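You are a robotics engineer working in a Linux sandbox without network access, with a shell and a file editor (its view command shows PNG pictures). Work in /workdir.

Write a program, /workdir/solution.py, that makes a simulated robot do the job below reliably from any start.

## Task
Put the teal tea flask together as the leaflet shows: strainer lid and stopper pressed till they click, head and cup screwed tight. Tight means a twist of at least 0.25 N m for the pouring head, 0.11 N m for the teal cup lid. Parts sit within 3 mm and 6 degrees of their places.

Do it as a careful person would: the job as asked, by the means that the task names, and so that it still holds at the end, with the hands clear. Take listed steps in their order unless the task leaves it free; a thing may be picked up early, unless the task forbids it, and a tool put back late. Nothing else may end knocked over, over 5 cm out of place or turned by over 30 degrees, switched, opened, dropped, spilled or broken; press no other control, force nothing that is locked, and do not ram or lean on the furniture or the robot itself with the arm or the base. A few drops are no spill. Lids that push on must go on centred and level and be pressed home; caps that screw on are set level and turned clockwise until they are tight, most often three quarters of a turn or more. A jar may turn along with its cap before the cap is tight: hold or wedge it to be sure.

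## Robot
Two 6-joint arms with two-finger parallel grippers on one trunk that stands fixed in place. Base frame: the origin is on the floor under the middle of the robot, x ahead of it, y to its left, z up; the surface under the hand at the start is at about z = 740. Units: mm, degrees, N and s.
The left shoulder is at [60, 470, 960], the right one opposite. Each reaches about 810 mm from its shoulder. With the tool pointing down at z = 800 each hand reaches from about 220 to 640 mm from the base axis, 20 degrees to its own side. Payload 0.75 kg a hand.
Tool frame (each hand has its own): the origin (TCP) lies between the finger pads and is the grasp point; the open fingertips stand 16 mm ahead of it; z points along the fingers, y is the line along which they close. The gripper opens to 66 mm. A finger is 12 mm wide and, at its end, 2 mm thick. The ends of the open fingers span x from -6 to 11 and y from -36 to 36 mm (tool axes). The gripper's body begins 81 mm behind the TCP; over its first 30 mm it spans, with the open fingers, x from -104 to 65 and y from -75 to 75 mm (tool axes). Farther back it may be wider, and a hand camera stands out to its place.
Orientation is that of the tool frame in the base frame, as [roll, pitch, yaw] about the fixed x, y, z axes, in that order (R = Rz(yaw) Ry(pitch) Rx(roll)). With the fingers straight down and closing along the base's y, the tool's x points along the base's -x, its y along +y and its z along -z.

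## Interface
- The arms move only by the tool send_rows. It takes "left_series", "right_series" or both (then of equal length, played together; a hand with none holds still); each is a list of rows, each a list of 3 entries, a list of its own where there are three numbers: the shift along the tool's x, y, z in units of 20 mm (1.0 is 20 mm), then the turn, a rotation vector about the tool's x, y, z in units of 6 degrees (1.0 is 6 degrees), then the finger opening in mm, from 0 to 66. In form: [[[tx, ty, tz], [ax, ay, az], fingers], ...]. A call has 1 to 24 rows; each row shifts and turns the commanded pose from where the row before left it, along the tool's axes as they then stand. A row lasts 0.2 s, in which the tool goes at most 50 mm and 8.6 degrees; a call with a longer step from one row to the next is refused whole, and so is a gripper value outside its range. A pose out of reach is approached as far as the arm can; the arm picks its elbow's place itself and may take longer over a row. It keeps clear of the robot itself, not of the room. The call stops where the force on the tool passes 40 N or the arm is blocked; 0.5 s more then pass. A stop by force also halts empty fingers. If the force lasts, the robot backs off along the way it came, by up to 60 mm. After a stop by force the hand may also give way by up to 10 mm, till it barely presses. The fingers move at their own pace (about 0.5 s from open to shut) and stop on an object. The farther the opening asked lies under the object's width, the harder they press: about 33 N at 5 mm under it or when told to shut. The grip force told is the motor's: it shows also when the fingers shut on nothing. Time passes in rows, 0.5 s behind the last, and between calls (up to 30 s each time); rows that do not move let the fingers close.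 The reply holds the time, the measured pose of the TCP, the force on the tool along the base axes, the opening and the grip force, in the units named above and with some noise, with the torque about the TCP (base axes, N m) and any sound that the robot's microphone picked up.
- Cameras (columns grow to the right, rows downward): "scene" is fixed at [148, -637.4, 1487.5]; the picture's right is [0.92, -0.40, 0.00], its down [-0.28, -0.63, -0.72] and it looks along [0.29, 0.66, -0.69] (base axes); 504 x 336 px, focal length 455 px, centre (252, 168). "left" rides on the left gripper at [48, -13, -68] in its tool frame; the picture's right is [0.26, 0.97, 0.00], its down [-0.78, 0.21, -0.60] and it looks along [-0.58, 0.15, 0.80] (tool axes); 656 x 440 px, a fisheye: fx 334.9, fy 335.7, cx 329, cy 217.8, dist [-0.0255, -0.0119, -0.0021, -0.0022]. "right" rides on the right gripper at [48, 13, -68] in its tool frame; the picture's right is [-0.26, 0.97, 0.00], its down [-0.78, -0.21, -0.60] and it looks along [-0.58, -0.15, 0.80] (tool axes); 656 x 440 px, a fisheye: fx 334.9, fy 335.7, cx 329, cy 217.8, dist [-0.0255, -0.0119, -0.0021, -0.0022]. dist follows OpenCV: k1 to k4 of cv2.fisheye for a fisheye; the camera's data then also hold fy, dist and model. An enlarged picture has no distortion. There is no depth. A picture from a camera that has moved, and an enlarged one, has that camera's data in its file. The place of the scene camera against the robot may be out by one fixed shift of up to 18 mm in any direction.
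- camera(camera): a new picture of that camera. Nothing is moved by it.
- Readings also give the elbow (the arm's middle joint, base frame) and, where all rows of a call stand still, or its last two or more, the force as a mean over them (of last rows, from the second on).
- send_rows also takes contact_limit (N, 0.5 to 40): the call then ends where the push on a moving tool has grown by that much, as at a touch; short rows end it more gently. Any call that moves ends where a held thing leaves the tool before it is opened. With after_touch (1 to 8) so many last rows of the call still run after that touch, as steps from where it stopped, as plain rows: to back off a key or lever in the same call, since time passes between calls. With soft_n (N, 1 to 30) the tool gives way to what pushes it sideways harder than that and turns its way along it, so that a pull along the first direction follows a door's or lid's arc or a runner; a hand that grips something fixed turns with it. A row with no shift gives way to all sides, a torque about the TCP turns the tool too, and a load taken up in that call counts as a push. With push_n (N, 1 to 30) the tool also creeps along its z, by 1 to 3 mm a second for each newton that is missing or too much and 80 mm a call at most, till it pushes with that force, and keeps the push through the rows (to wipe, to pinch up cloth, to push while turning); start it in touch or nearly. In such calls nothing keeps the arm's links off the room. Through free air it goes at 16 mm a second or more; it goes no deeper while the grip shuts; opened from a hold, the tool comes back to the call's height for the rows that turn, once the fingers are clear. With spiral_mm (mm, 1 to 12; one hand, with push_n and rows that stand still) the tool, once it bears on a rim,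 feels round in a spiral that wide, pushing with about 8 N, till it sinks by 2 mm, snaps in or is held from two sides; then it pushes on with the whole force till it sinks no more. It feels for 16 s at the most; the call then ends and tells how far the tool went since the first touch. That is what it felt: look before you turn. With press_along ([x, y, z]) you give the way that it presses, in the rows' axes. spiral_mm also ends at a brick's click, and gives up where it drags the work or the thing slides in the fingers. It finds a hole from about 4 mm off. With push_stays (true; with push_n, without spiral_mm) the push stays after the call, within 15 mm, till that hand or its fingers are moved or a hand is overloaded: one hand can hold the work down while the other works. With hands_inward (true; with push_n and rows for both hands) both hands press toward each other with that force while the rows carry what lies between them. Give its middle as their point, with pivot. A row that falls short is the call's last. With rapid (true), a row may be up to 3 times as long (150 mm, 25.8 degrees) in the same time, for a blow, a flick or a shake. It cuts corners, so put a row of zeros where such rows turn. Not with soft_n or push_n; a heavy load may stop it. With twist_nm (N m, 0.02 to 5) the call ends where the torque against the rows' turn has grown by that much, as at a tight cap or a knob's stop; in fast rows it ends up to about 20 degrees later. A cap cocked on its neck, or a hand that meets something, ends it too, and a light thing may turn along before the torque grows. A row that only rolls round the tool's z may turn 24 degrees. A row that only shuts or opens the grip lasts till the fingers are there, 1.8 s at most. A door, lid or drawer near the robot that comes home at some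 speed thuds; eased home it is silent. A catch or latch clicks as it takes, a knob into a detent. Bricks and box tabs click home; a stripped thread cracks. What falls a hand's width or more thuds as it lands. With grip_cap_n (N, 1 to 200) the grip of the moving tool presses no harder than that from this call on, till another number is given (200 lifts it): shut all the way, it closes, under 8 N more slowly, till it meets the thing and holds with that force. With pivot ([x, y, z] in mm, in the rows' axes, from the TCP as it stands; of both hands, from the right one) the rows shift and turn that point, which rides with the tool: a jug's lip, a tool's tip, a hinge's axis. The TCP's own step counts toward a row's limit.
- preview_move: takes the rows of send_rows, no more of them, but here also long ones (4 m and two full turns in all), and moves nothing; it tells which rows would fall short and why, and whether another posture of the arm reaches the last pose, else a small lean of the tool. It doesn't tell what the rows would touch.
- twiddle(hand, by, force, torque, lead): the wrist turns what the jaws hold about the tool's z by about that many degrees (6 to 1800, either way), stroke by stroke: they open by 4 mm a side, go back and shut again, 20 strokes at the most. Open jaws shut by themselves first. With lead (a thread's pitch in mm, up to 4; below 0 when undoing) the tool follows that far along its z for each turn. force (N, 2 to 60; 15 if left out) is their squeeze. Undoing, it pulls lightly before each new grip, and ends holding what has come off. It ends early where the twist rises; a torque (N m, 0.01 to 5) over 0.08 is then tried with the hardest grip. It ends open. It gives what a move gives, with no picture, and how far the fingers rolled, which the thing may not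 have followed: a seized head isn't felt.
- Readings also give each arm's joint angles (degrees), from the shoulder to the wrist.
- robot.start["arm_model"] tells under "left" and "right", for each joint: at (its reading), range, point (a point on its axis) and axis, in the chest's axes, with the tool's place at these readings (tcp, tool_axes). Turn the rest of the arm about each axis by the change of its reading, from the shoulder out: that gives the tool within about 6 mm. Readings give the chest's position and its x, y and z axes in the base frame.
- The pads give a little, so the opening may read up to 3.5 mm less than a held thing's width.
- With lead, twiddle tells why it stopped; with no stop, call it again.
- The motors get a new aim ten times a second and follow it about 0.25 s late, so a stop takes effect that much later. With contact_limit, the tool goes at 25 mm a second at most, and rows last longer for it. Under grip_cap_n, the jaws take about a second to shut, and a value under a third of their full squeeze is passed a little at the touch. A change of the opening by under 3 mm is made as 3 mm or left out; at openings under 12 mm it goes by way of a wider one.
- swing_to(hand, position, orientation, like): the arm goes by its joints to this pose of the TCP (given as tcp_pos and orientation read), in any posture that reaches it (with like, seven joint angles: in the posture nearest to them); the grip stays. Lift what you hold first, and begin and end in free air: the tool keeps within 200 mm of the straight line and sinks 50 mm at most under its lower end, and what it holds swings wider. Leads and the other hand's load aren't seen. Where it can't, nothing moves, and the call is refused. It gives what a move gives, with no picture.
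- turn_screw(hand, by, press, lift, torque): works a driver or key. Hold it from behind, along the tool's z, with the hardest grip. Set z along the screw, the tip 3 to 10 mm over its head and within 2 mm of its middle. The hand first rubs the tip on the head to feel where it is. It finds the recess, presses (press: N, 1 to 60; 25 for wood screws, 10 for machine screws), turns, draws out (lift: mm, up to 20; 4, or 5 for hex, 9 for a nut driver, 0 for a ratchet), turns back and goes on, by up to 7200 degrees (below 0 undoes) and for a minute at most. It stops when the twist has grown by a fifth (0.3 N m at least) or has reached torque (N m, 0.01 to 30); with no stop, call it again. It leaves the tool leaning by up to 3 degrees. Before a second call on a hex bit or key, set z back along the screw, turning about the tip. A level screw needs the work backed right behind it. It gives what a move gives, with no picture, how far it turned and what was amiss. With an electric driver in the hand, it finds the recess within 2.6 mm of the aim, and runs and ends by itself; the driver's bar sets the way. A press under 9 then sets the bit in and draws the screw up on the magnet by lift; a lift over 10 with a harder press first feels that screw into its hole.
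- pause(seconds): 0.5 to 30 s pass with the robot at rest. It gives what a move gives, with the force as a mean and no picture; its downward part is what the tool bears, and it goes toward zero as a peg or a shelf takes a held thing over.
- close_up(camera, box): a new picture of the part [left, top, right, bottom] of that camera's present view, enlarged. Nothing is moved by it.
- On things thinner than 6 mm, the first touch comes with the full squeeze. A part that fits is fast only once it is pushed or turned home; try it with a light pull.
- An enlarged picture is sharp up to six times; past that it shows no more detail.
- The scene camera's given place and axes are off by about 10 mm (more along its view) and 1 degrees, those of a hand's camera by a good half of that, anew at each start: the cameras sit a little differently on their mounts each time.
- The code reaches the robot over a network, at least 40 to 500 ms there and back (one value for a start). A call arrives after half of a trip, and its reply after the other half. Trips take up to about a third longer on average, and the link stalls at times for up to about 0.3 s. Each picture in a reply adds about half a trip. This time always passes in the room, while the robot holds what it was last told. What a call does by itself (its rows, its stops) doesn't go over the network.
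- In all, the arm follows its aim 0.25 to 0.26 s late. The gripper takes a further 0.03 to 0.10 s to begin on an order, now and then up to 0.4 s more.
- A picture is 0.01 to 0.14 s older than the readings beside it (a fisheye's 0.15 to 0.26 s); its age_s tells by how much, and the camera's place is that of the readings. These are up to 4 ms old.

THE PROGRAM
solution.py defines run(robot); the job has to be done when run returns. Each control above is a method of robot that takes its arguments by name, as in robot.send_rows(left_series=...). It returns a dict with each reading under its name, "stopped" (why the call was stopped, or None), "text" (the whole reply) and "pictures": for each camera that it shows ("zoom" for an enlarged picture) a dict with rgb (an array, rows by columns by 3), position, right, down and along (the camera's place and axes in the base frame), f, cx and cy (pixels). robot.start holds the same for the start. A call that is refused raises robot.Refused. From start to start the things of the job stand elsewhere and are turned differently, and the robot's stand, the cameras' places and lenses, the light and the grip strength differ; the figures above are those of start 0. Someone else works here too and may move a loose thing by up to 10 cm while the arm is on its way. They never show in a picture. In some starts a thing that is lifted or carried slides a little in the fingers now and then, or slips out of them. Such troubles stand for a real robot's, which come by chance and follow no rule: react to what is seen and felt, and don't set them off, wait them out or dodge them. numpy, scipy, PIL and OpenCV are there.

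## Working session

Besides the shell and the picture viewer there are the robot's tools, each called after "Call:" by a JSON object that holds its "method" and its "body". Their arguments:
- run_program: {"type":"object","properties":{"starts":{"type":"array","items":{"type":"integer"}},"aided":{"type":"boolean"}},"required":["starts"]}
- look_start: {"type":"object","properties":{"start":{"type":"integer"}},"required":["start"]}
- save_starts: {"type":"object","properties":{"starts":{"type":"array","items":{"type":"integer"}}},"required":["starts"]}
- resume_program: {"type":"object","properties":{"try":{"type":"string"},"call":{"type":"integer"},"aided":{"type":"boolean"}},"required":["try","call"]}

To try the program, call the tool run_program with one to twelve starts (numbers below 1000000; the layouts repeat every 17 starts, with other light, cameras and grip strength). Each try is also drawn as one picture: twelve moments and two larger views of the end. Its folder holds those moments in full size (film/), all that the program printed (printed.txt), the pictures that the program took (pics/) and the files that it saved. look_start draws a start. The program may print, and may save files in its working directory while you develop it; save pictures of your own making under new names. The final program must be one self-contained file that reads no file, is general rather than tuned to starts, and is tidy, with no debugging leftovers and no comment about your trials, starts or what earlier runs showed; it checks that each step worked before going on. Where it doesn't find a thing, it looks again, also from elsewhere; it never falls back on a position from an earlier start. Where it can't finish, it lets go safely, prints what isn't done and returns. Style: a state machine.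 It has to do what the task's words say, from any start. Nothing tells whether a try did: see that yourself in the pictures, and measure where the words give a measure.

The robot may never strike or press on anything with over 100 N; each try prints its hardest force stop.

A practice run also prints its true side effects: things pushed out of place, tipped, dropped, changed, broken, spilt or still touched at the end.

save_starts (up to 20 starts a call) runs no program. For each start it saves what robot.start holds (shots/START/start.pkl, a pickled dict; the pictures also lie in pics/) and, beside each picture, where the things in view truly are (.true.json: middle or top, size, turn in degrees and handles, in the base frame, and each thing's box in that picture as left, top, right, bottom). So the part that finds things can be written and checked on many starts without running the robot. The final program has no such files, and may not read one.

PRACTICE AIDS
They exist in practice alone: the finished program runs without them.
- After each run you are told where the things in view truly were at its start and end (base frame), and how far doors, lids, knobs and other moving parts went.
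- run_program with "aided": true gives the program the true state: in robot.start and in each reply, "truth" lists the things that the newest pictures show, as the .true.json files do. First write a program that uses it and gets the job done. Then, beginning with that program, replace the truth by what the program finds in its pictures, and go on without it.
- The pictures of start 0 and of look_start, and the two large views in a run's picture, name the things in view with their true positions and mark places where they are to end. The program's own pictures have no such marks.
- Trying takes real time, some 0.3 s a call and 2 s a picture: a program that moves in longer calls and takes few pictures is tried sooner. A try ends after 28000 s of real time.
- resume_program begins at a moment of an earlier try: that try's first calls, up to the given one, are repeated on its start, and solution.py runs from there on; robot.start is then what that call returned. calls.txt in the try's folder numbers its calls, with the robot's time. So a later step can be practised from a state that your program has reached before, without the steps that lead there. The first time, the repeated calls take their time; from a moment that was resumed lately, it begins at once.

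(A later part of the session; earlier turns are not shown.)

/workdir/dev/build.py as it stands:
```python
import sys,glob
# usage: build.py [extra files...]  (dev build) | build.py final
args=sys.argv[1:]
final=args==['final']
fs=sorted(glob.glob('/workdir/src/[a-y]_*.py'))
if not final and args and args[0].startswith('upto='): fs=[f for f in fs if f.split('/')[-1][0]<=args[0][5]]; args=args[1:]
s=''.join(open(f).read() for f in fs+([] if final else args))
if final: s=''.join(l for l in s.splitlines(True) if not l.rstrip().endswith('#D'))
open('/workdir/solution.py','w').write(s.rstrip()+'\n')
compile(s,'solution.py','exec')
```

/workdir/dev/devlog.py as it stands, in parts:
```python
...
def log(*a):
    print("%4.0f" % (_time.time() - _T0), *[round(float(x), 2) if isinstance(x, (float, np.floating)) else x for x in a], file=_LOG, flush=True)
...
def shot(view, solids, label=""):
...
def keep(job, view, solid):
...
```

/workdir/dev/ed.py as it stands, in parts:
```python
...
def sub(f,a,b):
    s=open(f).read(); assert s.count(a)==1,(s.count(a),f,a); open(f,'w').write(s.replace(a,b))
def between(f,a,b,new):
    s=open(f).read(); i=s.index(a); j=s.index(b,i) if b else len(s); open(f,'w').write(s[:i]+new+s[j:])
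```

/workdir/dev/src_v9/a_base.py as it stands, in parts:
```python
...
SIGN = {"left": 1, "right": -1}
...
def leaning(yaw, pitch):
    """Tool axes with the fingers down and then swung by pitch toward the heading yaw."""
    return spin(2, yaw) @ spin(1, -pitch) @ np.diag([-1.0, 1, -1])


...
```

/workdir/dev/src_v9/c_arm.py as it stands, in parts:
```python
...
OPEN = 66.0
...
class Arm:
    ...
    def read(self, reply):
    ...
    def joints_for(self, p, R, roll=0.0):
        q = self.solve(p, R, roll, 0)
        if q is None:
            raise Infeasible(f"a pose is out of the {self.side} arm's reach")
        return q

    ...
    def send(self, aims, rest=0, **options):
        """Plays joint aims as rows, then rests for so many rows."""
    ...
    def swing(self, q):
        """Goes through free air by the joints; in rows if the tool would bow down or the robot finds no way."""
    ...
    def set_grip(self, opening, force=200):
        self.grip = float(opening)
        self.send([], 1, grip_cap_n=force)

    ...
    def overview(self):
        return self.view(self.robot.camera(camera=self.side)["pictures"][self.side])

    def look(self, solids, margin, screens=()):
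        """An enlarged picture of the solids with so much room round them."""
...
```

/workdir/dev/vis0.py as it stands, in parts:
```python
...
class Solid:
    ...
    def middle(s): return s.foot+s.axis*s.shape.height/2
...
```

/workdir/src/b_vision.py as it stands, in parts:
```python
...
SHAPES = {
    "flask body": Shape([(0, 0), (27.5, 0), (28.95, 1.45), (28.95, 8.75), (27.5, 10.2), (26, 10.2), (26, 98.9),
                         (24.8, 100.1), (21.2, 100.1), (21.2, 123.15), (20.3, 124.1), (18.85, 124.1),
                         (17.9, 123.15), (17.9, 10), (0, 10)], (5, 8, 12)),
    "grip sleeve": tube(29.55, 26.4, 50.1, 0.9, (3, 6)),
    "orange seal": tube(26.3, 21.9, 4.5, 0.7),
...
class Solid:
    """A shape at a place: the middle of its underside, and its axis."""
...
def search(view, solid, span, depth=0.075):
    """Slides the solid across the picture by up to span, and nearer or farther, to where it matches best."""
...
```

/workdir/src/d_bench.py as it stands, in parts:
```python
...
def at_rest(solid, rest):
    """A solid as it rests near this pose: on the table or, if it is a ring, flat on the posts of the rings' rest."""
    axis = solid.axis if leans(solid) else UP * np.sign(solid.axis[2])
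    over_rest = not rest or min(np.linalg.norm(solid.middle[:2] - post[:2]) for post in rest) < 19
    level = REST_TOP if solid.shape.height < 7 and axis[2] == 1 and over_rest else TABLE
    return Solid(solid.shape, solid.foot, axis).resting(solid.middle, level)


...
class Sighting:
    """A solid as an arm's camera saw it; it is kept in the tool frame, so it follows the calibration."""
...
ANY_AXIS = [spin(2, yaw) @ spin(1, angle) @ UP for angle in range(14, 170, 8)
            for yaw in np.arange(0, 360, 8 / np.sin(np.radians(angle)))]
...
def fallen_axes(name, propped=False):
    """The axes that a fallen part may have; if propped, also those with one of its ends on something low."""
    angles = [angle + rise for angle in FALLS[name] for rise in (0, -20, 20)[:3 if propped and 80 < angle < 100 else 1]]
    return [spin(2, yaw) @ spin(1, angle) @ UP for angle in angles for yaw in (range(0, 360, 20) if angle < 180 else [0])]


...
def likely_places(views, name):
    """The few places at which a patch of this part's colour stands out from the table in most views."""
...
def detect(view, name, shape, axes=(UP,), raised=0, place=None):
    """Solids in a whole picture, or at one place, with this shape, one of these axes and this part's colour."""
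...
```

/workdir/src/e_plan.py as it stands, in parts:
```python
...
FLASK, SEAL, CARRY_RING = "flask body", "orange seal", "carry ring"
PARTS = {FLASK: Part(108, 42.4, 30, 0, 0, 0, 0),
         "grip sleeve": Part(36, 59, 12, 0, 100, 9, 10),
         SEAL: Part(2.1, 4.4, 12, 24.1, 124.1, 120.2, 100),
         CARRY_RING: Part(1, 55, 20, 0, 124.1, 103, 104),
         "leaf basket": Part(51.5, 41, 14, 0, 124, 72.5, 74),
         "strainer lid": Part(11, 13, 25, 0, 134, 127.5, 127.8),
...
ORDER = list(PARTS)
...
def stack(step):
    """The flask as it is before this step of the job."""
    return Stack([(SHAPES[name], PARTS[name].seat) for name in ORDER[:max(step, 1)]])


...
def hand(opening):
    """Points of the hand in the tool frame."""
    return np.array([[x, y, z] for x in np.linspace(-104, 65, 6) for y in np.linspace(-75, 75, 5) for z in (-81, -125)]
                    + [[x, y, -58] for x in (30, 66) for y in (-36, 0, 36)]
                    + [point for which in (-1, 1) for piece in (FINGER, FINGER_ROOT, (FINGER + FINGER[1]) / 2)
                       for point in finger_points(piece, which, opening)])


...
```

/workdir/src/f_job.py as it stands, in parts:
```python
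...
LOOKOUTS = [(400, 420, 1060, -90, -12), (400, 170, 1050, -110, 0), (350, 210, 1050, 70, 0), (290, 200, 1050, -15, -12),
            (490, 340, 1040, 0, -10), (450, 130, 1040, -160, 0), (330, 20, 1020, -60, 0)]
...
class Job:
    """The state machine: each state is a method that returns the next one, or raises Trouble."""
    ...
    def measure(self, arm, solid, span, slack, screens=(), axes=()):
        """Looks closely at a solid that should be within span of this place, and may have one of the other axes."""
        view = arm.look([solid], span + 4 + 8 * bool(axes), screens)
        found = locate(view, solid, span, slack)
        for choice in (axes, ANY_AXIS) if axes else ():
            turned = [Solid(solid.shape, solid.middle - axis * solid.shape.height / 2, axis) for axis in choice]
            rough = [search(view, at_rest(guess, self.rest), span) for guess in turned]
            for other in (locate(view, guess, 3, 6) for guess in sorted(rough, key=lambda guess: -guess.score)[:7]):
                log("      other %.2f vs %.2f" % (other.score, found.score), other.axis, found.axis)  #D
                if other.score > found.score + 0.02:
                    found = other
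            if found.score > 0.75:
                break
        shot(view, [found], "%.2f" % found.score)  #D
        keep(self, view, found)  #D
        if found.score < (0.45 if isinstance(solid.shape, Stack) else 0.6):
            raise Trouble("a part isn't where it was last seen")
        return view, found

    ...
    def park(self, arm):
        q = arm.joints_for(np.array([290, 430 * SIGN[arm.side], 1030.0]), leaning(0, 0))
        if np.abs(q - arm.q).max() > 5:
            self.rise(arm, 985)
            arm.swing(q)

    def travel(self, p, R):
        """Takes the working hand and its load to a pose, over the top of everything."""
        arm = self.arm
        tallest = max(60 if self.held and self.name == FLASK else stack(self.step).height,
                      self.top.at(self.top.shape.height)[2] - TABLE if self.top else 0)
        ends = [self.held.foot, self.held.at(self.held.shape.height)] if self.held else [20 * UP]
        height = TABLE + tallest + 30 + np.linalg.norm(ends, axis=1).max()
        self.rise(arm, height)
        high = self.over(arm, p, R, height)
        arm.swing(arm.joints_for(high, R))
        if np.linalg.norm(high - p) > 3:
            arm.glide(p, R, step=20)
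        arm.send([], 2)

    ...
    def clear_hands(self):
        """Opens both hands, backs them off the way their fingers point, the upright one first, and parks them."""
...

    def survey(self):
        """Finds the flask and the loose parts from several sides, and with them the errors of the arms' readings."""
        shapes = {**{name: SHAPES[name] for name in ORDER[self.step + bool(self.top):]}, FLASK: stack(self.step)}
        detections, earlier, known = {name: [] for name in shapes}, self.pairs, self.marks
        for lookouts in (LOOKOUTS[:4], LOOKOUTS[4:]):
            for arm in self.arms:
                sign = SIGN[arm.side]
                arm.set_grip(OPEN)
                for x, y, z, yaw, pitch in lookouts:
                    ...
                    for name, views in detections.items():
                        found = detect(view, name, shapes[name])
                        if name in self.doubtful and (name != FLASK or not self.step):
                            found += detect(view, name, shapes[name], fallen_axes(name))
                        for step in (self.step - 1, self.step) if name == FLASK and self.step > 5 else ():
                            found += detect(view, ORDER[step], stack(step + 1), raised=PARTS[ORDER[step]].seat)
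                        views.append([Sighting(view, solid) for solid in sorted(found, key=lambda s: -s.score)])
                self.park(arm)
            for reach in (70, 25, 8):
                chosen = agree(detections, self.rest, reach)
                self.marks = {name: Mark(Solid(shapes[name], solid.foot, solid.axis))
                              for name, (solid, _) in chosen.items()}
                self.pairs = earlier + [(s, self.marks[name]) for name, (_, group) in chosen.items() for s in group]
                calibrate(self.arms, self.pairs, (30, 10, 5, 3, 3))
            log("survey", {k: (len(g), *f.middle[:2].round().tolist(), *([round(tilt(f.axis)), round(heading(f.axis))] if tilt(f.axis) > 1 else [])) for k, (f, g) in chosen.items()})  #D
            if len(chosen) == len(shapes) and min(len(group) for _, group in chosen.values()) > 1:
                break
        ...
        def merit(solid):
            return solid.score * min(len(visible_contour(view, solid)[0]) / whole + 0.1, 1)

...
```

```bash
cd /workdir && cat > /tmp/e5.py <<'E'
exec(open('/workdir/dev/ed.py').read())
sub(f,"arm.swing(arm.joints_for(high, R))","arm.swing(arm.joints_for(high, R, arm.joints_for(p, R)[3]))")
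between(f,'''        view = arm.look([solid], span + 4 + 8 * bool(axes), screens)''','''        shot(view, [found], "%.2f" % found.score)''','''        def merit(candidate):   # the stopper's outline is the same either way up, but not its height
            return candidate.score - 0.33 * (abs(at_rest(candidate, self.rest).middle[2] - candidate.middle[2]) > 4)

        view = arm.look([solid], span + 4 + 8 * bool(axes), screens)
        found = locate(view, solid, span, slack)
        for choice in (axes, ANY_AXIS) if axes else ():
            turned = [Solid(solid.shape, solid.middle - axis * solid.shape.height / 2, axis) for axis in choice]
            rough = [search(view, at_rest(guess, self.rest), span) for guess in turned]
            for other in (locate(view, guess, 3, 6) for guess in sorted(rough, key=lambda guess: -guess.score)[:7]):
                log("      other %.2f %.2f vs %.2f" % (other.score, merit(other), found.score), other.axis, found.axis)  #D
                if merit(other) > merit(found) + 0.02:
                    found = other
            if found.score > 0.75:
                break
''')
between(f,'''    def survey(self):''','''            for reach in (70, 25, 8):''','''    def look_round(self, lookouts):
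        """Whole pictures of the table from these poses of either hand."""
        views = []
        for arm in self.arms:
            sign = SIGN[arm.side]
            arm.set_grip(OPEN)
            for x, y, z, yaw, pitch in lookouts:
                yaw += 12 * (self.troubles % 3)
                arm.swing(arm.joints_for(np.array([x, y * sign, z], float), leaning(yaw * sign, pitch)))
                arm.send([], 2)
                views.append(arm.overview())
                keep(self, views[-1], None)  #D
            self.park(arm)
        return views

    def sight(self, views, name, shape):
        """For each view, its sightings of a part, the best first; a doubtful part is sought in all its poses."""
        fallen = name in self.doubtful and (name != FLASK or not self.step)
        places = likely_places(views, name) if fallen else ()
        for view in views:
            found = detect(view, name, shape) + (detect(view, name, shape, fallen_axes(name)) if fallen else [])
            for place in places:
                found += detect(view, name, shape, fallen_axes(name, True), place=place)
            for step in (self.step - 1, self.step) if name == FLASK and self.step > 5 else ():
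                found += detect(view, ORDER[step], stack(step + 1), raised=PARTS[ORDER[step]].seat)
            yield [Sighting(view, solid) for solid in sorted(found, key=lambda solid: -solid.score)]

    def survey(self):
        """Finds the flask and the loose parts from several sides, and with them the errors of the arms' readings."""
        shapes = {**{name: SHAPES[name] for name in ORDER[self.step + bool(self.top):]}, FLASK: stack(self.step)}
        detections, earlier, known = {name: [] for name in shapes}, self.pairs, self.marks
        for lookouts in (LOOKOUTS[:4], LOOKOUTS[4:]):
            views = self.look_round(lookouts)
            for name, shape in shapes.items():
                detections[name] += self.sight(views, name, shape)
''')
E
python3 /tmp/e5.py; grep -n "class Sighting" -A8 src/d_bench.py; grep -n "DROP red" -B3 -A8 runs/054_start2{10,05}/log.txt | grep -- "-- call"; grep -n -- "-- call [0-9]* recover" runs/054_start20{1,6}/log.txt | head -12; grep -n "DROP" runs/054_start20{1,6}/log.txt
```

```text
28:class Sighting:
29-    """A solid as an arm's camera saw it; it is kept in the tool frame, so it follows the calibration."""
30-
31-    def __init__(self, view, solid):
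32-        self.arm, self.q, self.score = view.arm, view.q, solid.score
33-        self.seen, self.enlarged = solid.within(*self.arm.pose(self.q)), "dist" not in view.picture
34-
35-    def placed(self, rest):
36-        """The solid where it must be if it is at rest."""
runs/054_start210/log.txt-402-2098 -- call 542 align
runs/054_start210/log.txt-406-2110 -- call 547 recover
runs/054_start210/log.txt-407-2118 -- call 552 survey
runs/054_start210/log.txt-409-2218 -- call 580 arrange
runs/054_start210/log.txt-410-2218 -- call 580 take
runs/054_start205/log.txt-326-1859 -- call 451 align
runs/054_start205/log.txt-330-1867 -- call 455 recover
runs/054_start205/log.txt-331-1876 -- call 460 survey
runs/054_start205/log.txt-334-2053 -- call 510 arrange
runs/054_start205/log.txt-335-2053 -- call 510 take
runs/054_start201/log.txt:45: 429 -- call 71 recover
runs/054_start201/log.txt:144: 941 -- call 203 recover
runs/054_start201/log.txt:209:1327 -- call 295 recover
runs/054_start201/log.txt:217:1558 -- call 355 recover
runs/054_start201/log.txt:240:1847 -- call 417 recover
runs/054_start201/log.txt:248:2105 -- call 480 recover
runs/054_start201/log.txt:271:2372 -- call 542 recover
runs/054_start201/log.txt:279:2605 -- call 605 recover
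runs/054_start201/log.txt:302:2890 -- call 667 recover
runs/054_start206/log.txt:165: 760 -- call 196 recover
runs/054_start206/log.txt:204:1061 -- call 275 recover
runs/054_start206/log.txt:227:1367 -- call 338 recover
runs/054_start201/log.txt:141: 934 DROP carry ring how 2 [416.05  15.91 921.17]
runs/054_start201/log.txt:206:1322 DROP leaf basket how 2 [518.23 157.94 912.6 ]
runs/054_start206/log.txt:162: 756 DROP leaf basket how 1 [323.22  11.18 914.9 ]
```

```bash
cd /workdir && python3 - <<'E'
import glob,re,numpy as np,collections
Z=collections.defaultdict(list)
for d in glob.glob('runs/046_*')+glob.glob('runs/054_*')+glob.glob('runs/036_*'):
    state='';first=True
    for l in open(d+'/log.txt'):
        m=re.search(r'-- call \d+ (\w+)',l)
        if m: state=m.group(1)
        m=re.search(r'note (.*) score ([\d.]+) \[.*\] \[(.*)\] ([\d.]+)',l)
        if m and float(m.group(4))<5 and m.group(1) not in('orange seal','carry ring'):
            Z['first' if first else state].append(float(m.group(3).split()[2])-740); first=False
for k,z in Z.items(): print(k,len(z),np.percentile(z,[0,2,10,50,90,98,100]).round(1))
E
cat > dev/expS.py <<'E'


RESUME = ["054_start210:552", "054_start205:460", "054_start206:275", "054_start201:295"]
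def HACK(job, state):
    adv = Job.advance
    def advance(self):
        adv(self); print("step made good"); self.clear_hands()
    Job.advance = advance
E
python3 dev/build.py dev/devlog.py dev/expS.py
```

```text
first 36 [-5.2 -5.1 -3.2  0.6  2.   2.9  4. ]
put_down 44 [-2.5 -2.1 -1.5 -0.1  1.6  2.2  2.5]
take 216 [-6.5 -2.6 -1.5 -0.2  0.9  1.8  2. ]
align 248 [-2.2 -1.9 -1.1 -0.1  1.2  2.   3.8]
```

Call:
{"method": "resume_program", "body": {"try": "054_start210", "call": 552}}

```text
start 210: the program ran to its end; ended at 1238 s after 119 calls; force stops 0; side effects: none; picture: runs/055_start210/film.png
truly, at the start (base frame, mm): teal flask body middle [456.0, 87.0, 802.0], turned 6.0 degrees; grip sleeve middle [455.0, -52.0, 765.0], turned 169.0 degrees; orange seal middle [521.0, 309.0, 754.0], turned -92.0 degrees; carry ring middle [524.0, 408.0, 755.0], turned 88.0 degrees; leaf basket middle [327.0, -11.0, 770.0], turned -3.0 degrees; strainer lid middle [588.0, 111.0, 750.0], turned -174.0 degrees; pouring head middle [383.0, 191.0, 764.0], turned 151.0 degrees; red stopper middle [543.0, -41.0, 749.0], turned 9.0 degrees; teal cup lid middle [563.0, -159.0, 765.0], turned -152.0 degrees; ring rest middle [523.0, 364.0, 746.0], turned -92.0 degrees; leaflet middle [739.0, 55.0, 873.0], turned -87.0 degrees
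truly, at the end (base frame, mm): teal flask body middle [283.0, 81.0, 802.0], turned -15.0 degrees; grip sleeve middle [283.0, 81.0, 775.0], turned -173.0 degrees; carry ring middle [279.0, 95.0, 847.0], turned 106.0 degrees; strainer lid middle [283.0, 82.0, 879.0], turned 125.0 degrees; pouring head middle [283.0, 81.0, 874.0], turned 59.0 degrees; red stopper middle [283.0, 81.0, 902.0], turned 151.0 degrees; teal cup lid middle [563.0, -159.0, 765.0], turned -152.0 degrees; ring rest middle [523.0, 364.0, 746.0], turned -92.0 degrees
The red stopper has clicked.
step made good
```

Call:
{"method": "resume_program", "body": {"try": "054_start205", "call": 460}}

```text
start 205: the program ran to its end; ended at 1219 s after 169 calls; force stops 0; side effects: none; picture: runs/056_start205/film.png
truly, at the start (base frame, mm): teal flask body middle [510.0, 53.0, 802.0], turned -151.0 degrees; grip sleeve middle [674.0, 278.0, 765.0], turned -86.0 degrees; orange seal middle [397.0, 184.0, 754.0], turned -80.0 degrees; carry ring middle [379.0, 282.0, 755.0], turned 100.0 degrees; leaf basket middle [312.0, 57.0, 770.0], turned -158.0 degrees; strainer lid middle [512.0, 210.0, 750.0], turned 61.0 degrees; pouring head middle [373.0, -350.0, 764.0], turned 13.0 degrees; red stopper middle [595.0, 52.0, 749.0], turned -175.0 degrees; teal cup lid middle [440.0, -73.0, 765.0], turned -167.0 degrees; ring rest middle [387.0, 238.0, 746.0], turned -80.0 degrees
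truly, at the end (base frame, mm): teal flask body middle [281.0, -41.0, 802.0], turned 178.0 degrees; grip sleeve middle [280.0, -40.0, 775.0], turned -148.0 degrees; orange seal middle [281.0, -41.0, 842.0], turned -113.0 degrees; carry ring middle [281.0, -25.0, 847.0], turned 87.0 degrees; strainer lid middle [281.0, -41.0, 879.0], turned 71.0 degrees; pouring head middle [281.0, -41.0, 874.0], turned -8.0 degrees; red stopper middle [640.0, 70.0, 749.0], turned 39.0 degrees; teal cup lid middle [440.0, -73.0, 765.0], turned -167.0 degrees; ring rest middle [387.0, 238.0, 746.0], turned -80.0 degrees
Trouble: no hand has room to take the red stopper
Trouble: no hand has room to take the red stopper
Trouble: no hand has room to take the red stopper
Trouble: no hand has room to take the red stopper
Trouble: no hand has room to take the red stopper
Not done: red stopper, cup lid
```

Call:
{"method": "resume_program", "body": {"try": "054_start206", "call": 275}}

```text
start 206: the program ran to its end; ended at 768 s after 106 calls; force stops 0; side effects: none; picture: runs/057_start206/film.png
truly, at the start (base frame, mm): teal flask body middle [510.0, 61.0, 802.0], turned -147.0 degrees; grip sleeve middle [322.0, 182.0, 765.0], turned 143.0 degrees; orange seal middle [438.0, 259.0, 754.0], turned -117.0 degrees; carry ring middle [483.0, 348.0, 755.0], turned 63.0 degrees; leaf basket middle [322.0, 11.0, 770.0], turned 3.0 degrees; strainer lid middle [540.0, 177.0, 750.0], turned -4.0 degrees; pouring head middle [458.0, -31.0, 764.0], turned 18.0 degrees; red stopper middle [365.0, -222.0, 749.0], turned 147.0 degrees; teal cup lid middle [531.0, -253.0, 765.0], turned -44.0 degrees; ring rest middle [463.0, 308.0, 746.0], turned -117.0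 degrees
truly, at the end (base frame, mm): teal flask body middle [331.0, 96.0, 802.0], turned -160.0 degrees; grip sleeve middle [331.0, 96.0, 775.0], turned 138.0 degrees; orange seal middle [331.0, 96.0, 842.0], turned -131.0 degrees; carry ring middle [344.0, 87.0, 847.0], turned -30.0 degrees; leaf basket middle [331.0, 96.0, 844.0], turned 158.0 degrees; strainer lid middle [540.0, 177.0, 750.0], turned -4.0 degrees; pouring head middle [458.0, -31.0, 764.0], turned 18.0 degrees; red stopper middle [365.0, -222.0, 749.0], turned 147.0 degrees; teal cup lid middle [531.0, -253.0, 765.0], turned -44.0 degrees; ring rest middle [463.0, 308.0, 746.0], turned -117.0 degrees
step made good
```

Call:
{"method": "resume_program", "body": {"try": "054_start201", "call": 295}}

```text
start 201: the program ran to its end; ended at 1147 s after 219 calls; force stops 0; side effects: none; picture: runs/058_start201/film.png
truly, at the start (base frame, mm): teal flask body middle [415.0, -114.0, 802.0], turned -82.0 degrees; grip sleeve middle [280.0, 136.0, 765.0], turned 11.0 degrees; orange seal middle [478.0, -19.0, 754.0], turned -123.0 degrees; carry ring middle [532.0, 65.0, 755.0], turned 57.0 degrees; leaf basket middle [601.0, 224.0, 770.0], turned -25.0 degrees; strainer lid middle [626.0, 143.0, 750.0], turned -44.0 degrees; pouring head middle [508.0, -262.0, 764.0], turned 66.0 degrees; red stopper middle [603.0, -242.0, 749.0], turned -119.0 degrees; teal cup lid middle [584.0, -162.0, 765.0], turned 148.0 degrees; ring rest middle [508.0, 28.0, 746.0], turned -123.0 degrees
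truly, at the end (base frame, mm): teal flask body middle [278.0, -41.0, 802.0], turned -58.0 degrees; grip sleeve middle [278.0, -41.0, 775.0], turned -13.0 degrees; orange seal middle [279.0, -41.0, 842.0], turned -105.0 degrees; carry ring middle [277.0, -55.0, 847.0], turned -95.0 degrees; leaf basket middle [278.0, -42.0, 844.0], turned -172.0 degrees; strainer lid middle [626.0, 143.0, 750.0], turned -44.0 degrees; pouring head middle [508.0, -262.0, 764.0], turned 66.0 degrees; red stopper middle [603.0, -242.0, 749.0], turned -119.0 degrees; teal cup lid middle [584.0, -162.0, 765.0], turned 148.0 degrees
Trouble: the leaf basket isn't to be seen on the flask
Trouble: a part isn't where it was last seen
Trouble: the leaf basket isn't to be seen on the flask
step made good
```

```bash
cd /workdir && cp dev/final_v9.py solution.py; for d in runs/05[5-8]_*; do echo "== $d"; grep "   grip \|note red\|note leaf\|landing\|TROUBLE\|blocker\|survey {" $d/log.txt | sed "s/survey.*\(.leaf basket.: ([^)]*)\).*/survey \1/; s/survey {.*\(.red stopper.: ([^)]*)\).*/survey \1/; s/\(score [0-9.]*\) \[[^]]*\]/\1/" | cut -c1-120 | head -22; done
```

```text
== runs/055_start210
1729 survey 'red stopper': (4, 371.0, -22.0)
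1729    grip red stopper left score 26 yaw -50 pitch 0  [ 0.  0. -1.] 30
1772    note red stopper score 0.72 [371.65 -21.81 758.35] 179.76
1773    grip red stopper right score -31 yaw -20 pitch 155 errand [-0.4   0.14 -0.91] 30
1793    note red stopper score 0.82 [372.38 -22.84 758.81] 176.38
1826    landing red stopper [ 400. -320.  740.] tool [-0.48 -0.65 -0.59] part [-0.59 -0.78 -0.2 ]
1884    note red stopper score 0.91 [ 416.49 -297.91  738.25] 0.33
1884    grip red stopper right score 27 yaw 30 pitch 9  [ 0.14  0.08 -0.99] 30
1899    note red stopper score 0.88 [ 415.84 -297.98  738.85] 0.33
== runs/056_start205
1338 survey 'red stopper': (4, 641.0, 74.0, 180, 0)
1339 TROUBLE no hand has room to take the red stopper
1422 survey 'red stopper': (2, 642.0, 75.0, 180, 0)
1423 TROUBLE no hand has room to take the red stopper
1515 survey 'red stopper': (5, 642.0, 74.0, 180, 0)
1516 TROUBLE no hand has room to take the red stopper
1620 survey 'red stopper': (3, 636.0, 75.0, 70, 120)
1620    grip red stopper left score 22 yaw -79 pitch -35 errand [ 0.46 -0.41 -0.79] 30
1649    note red stopper score 0.76 [641.01  74.06 758.57] 179.92
1650 TROUBLE no hand has room to take the red stopper
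1751 survey 'red stopper': (5, 642.0, 74.0, 180, 0)
1752 TROUBLE no hand has room to take the red stopper
== runs/057_start206
 634 survey 'leaf basket': (4, 449.0, -368.0, 85, -136)
 635    grip leaf basket right score 23 yaw 66 pitch -45 errand [ 0.68  0.24 -0.69] 41
 670    note leaf basket score 0.91 [ 472.67 -348.12  754.36] 85.87
 687    landing leaf basket [ 320. -360.  740.] tool [-0.65 -0.28 -0.71] part [ 0.   -0.01  1.  ]
 728    note leaf basket score 0.97 [ 319.11 -359.78  740.2 ] 0.14
 728    grip leaf basket right score 25 yaw 20 pitch 18  [ 0.29  0.11 -0.95] 41
 741    note leaf basket score 0.93 [ 317.37 -360.44  739.21] 0.55
== runs/058_start201
 687 survey 'leaf basket': (2, 356.0, 203.0, 108, 140)
 721 TROUBLE the leaf basket isn't to be seen on the flask
 836 survey 'leaf basket': (2, 353.0, 211.0, 110, 28)
 837    grip leaf basket left score 17 yaw 29 pitch 65 errand [-0.64 -0.3  -0.71] 41
 869 TROUBLE a part isn't where it was last seen
 993 survey 'leaf basket': (2, 353.0, 236.0, 84, -7)
1037 TROUBLE the leaf basket isn't to be seen on the flask
1146 survey 'leaf basket': (2, 354.0, 236.0, 79, -10)
1147    grip leaf basket left score 25 yaw -1 pitch 45 errand [-0.53  0.21 -0.82] 41
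1194    note leaf basket score 0.89 [323.35 239.91 757.82] 86.26
1217    landing leaf basket [400. 320. 740.] tool [ 0.65 -0.29 -0.71] part [-0.02 -0.02  1.  ]
1259    note leaf basket score 0.94 [402.19 318.48 739.7 ] 0.06
1259    grip leaf basket left score 29 yaw -20 pitch 0  [ 0.  0. -1.] 41
1271    note leaf basket score 0.89 [402.38 318.71 740.78] 0.41
```

```bash
cd /workdir && ls && ls src dev && wc -l src/* && md5sum solution.py dev/final_v9.py
```

```text
dev
pics
runs
shots
solution.py
src
start0
dev:
base0.py
build.py
cal14.pkl
calshape.py
calshape1.py
campose.pkl
det2.py
devlog.py
ed.py
expA.py
expB.py
expC.py
expD.py
expE.py
expF.py
expG.py
expH.py
expI.py
expJ.py
expK.py
expL.py
expM.py
expN.py
expO.py
expP.py
expQ.py
expR.py
expS.py
expT.py
fall0.py
fall1.py
fall2.py
fall3.py
fall4.py
fall5.py
final_v9.py
fing0.py
fing1.py
fit1.py
fit2.py
fit3.py
fits.pkl
fm0.npy
fm1.pkl
hold1.py
insp1.py
kin.py
lab.py
layouts.pkl
lint.py
loop1.py
mont.py
off.py
par.pkl
par1.pkl
pick.py
plan1.py
plan2.py
rings.py
rl.sh
shapes0.py
shapes1.py
show.py
src_v1
src_v2
src_v3
src_v4
src_v5
src_v6
src_v7
src_v8
src_v9
sum.py
sw1.py
sw2.py
t65.py
tw.py
vis0.py

src:
a_base.py
b_vision.py
c_arm.py
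d_bench.py
e_plan.py
f_job.py
y_run.py
  134 src/a_base.py
  305 src/b_vision.py
  288 src/c_arm.py
  191 src/d_bench.py
  280 src/e_plan.py
  661 src/f_job.py
   13 src/y_run.py
 1872 total
e97bdc5afc0651236a02defb03136991  solution.py
e97bdc5afc0651236a02defb03136991  dev/final_v9.py
```

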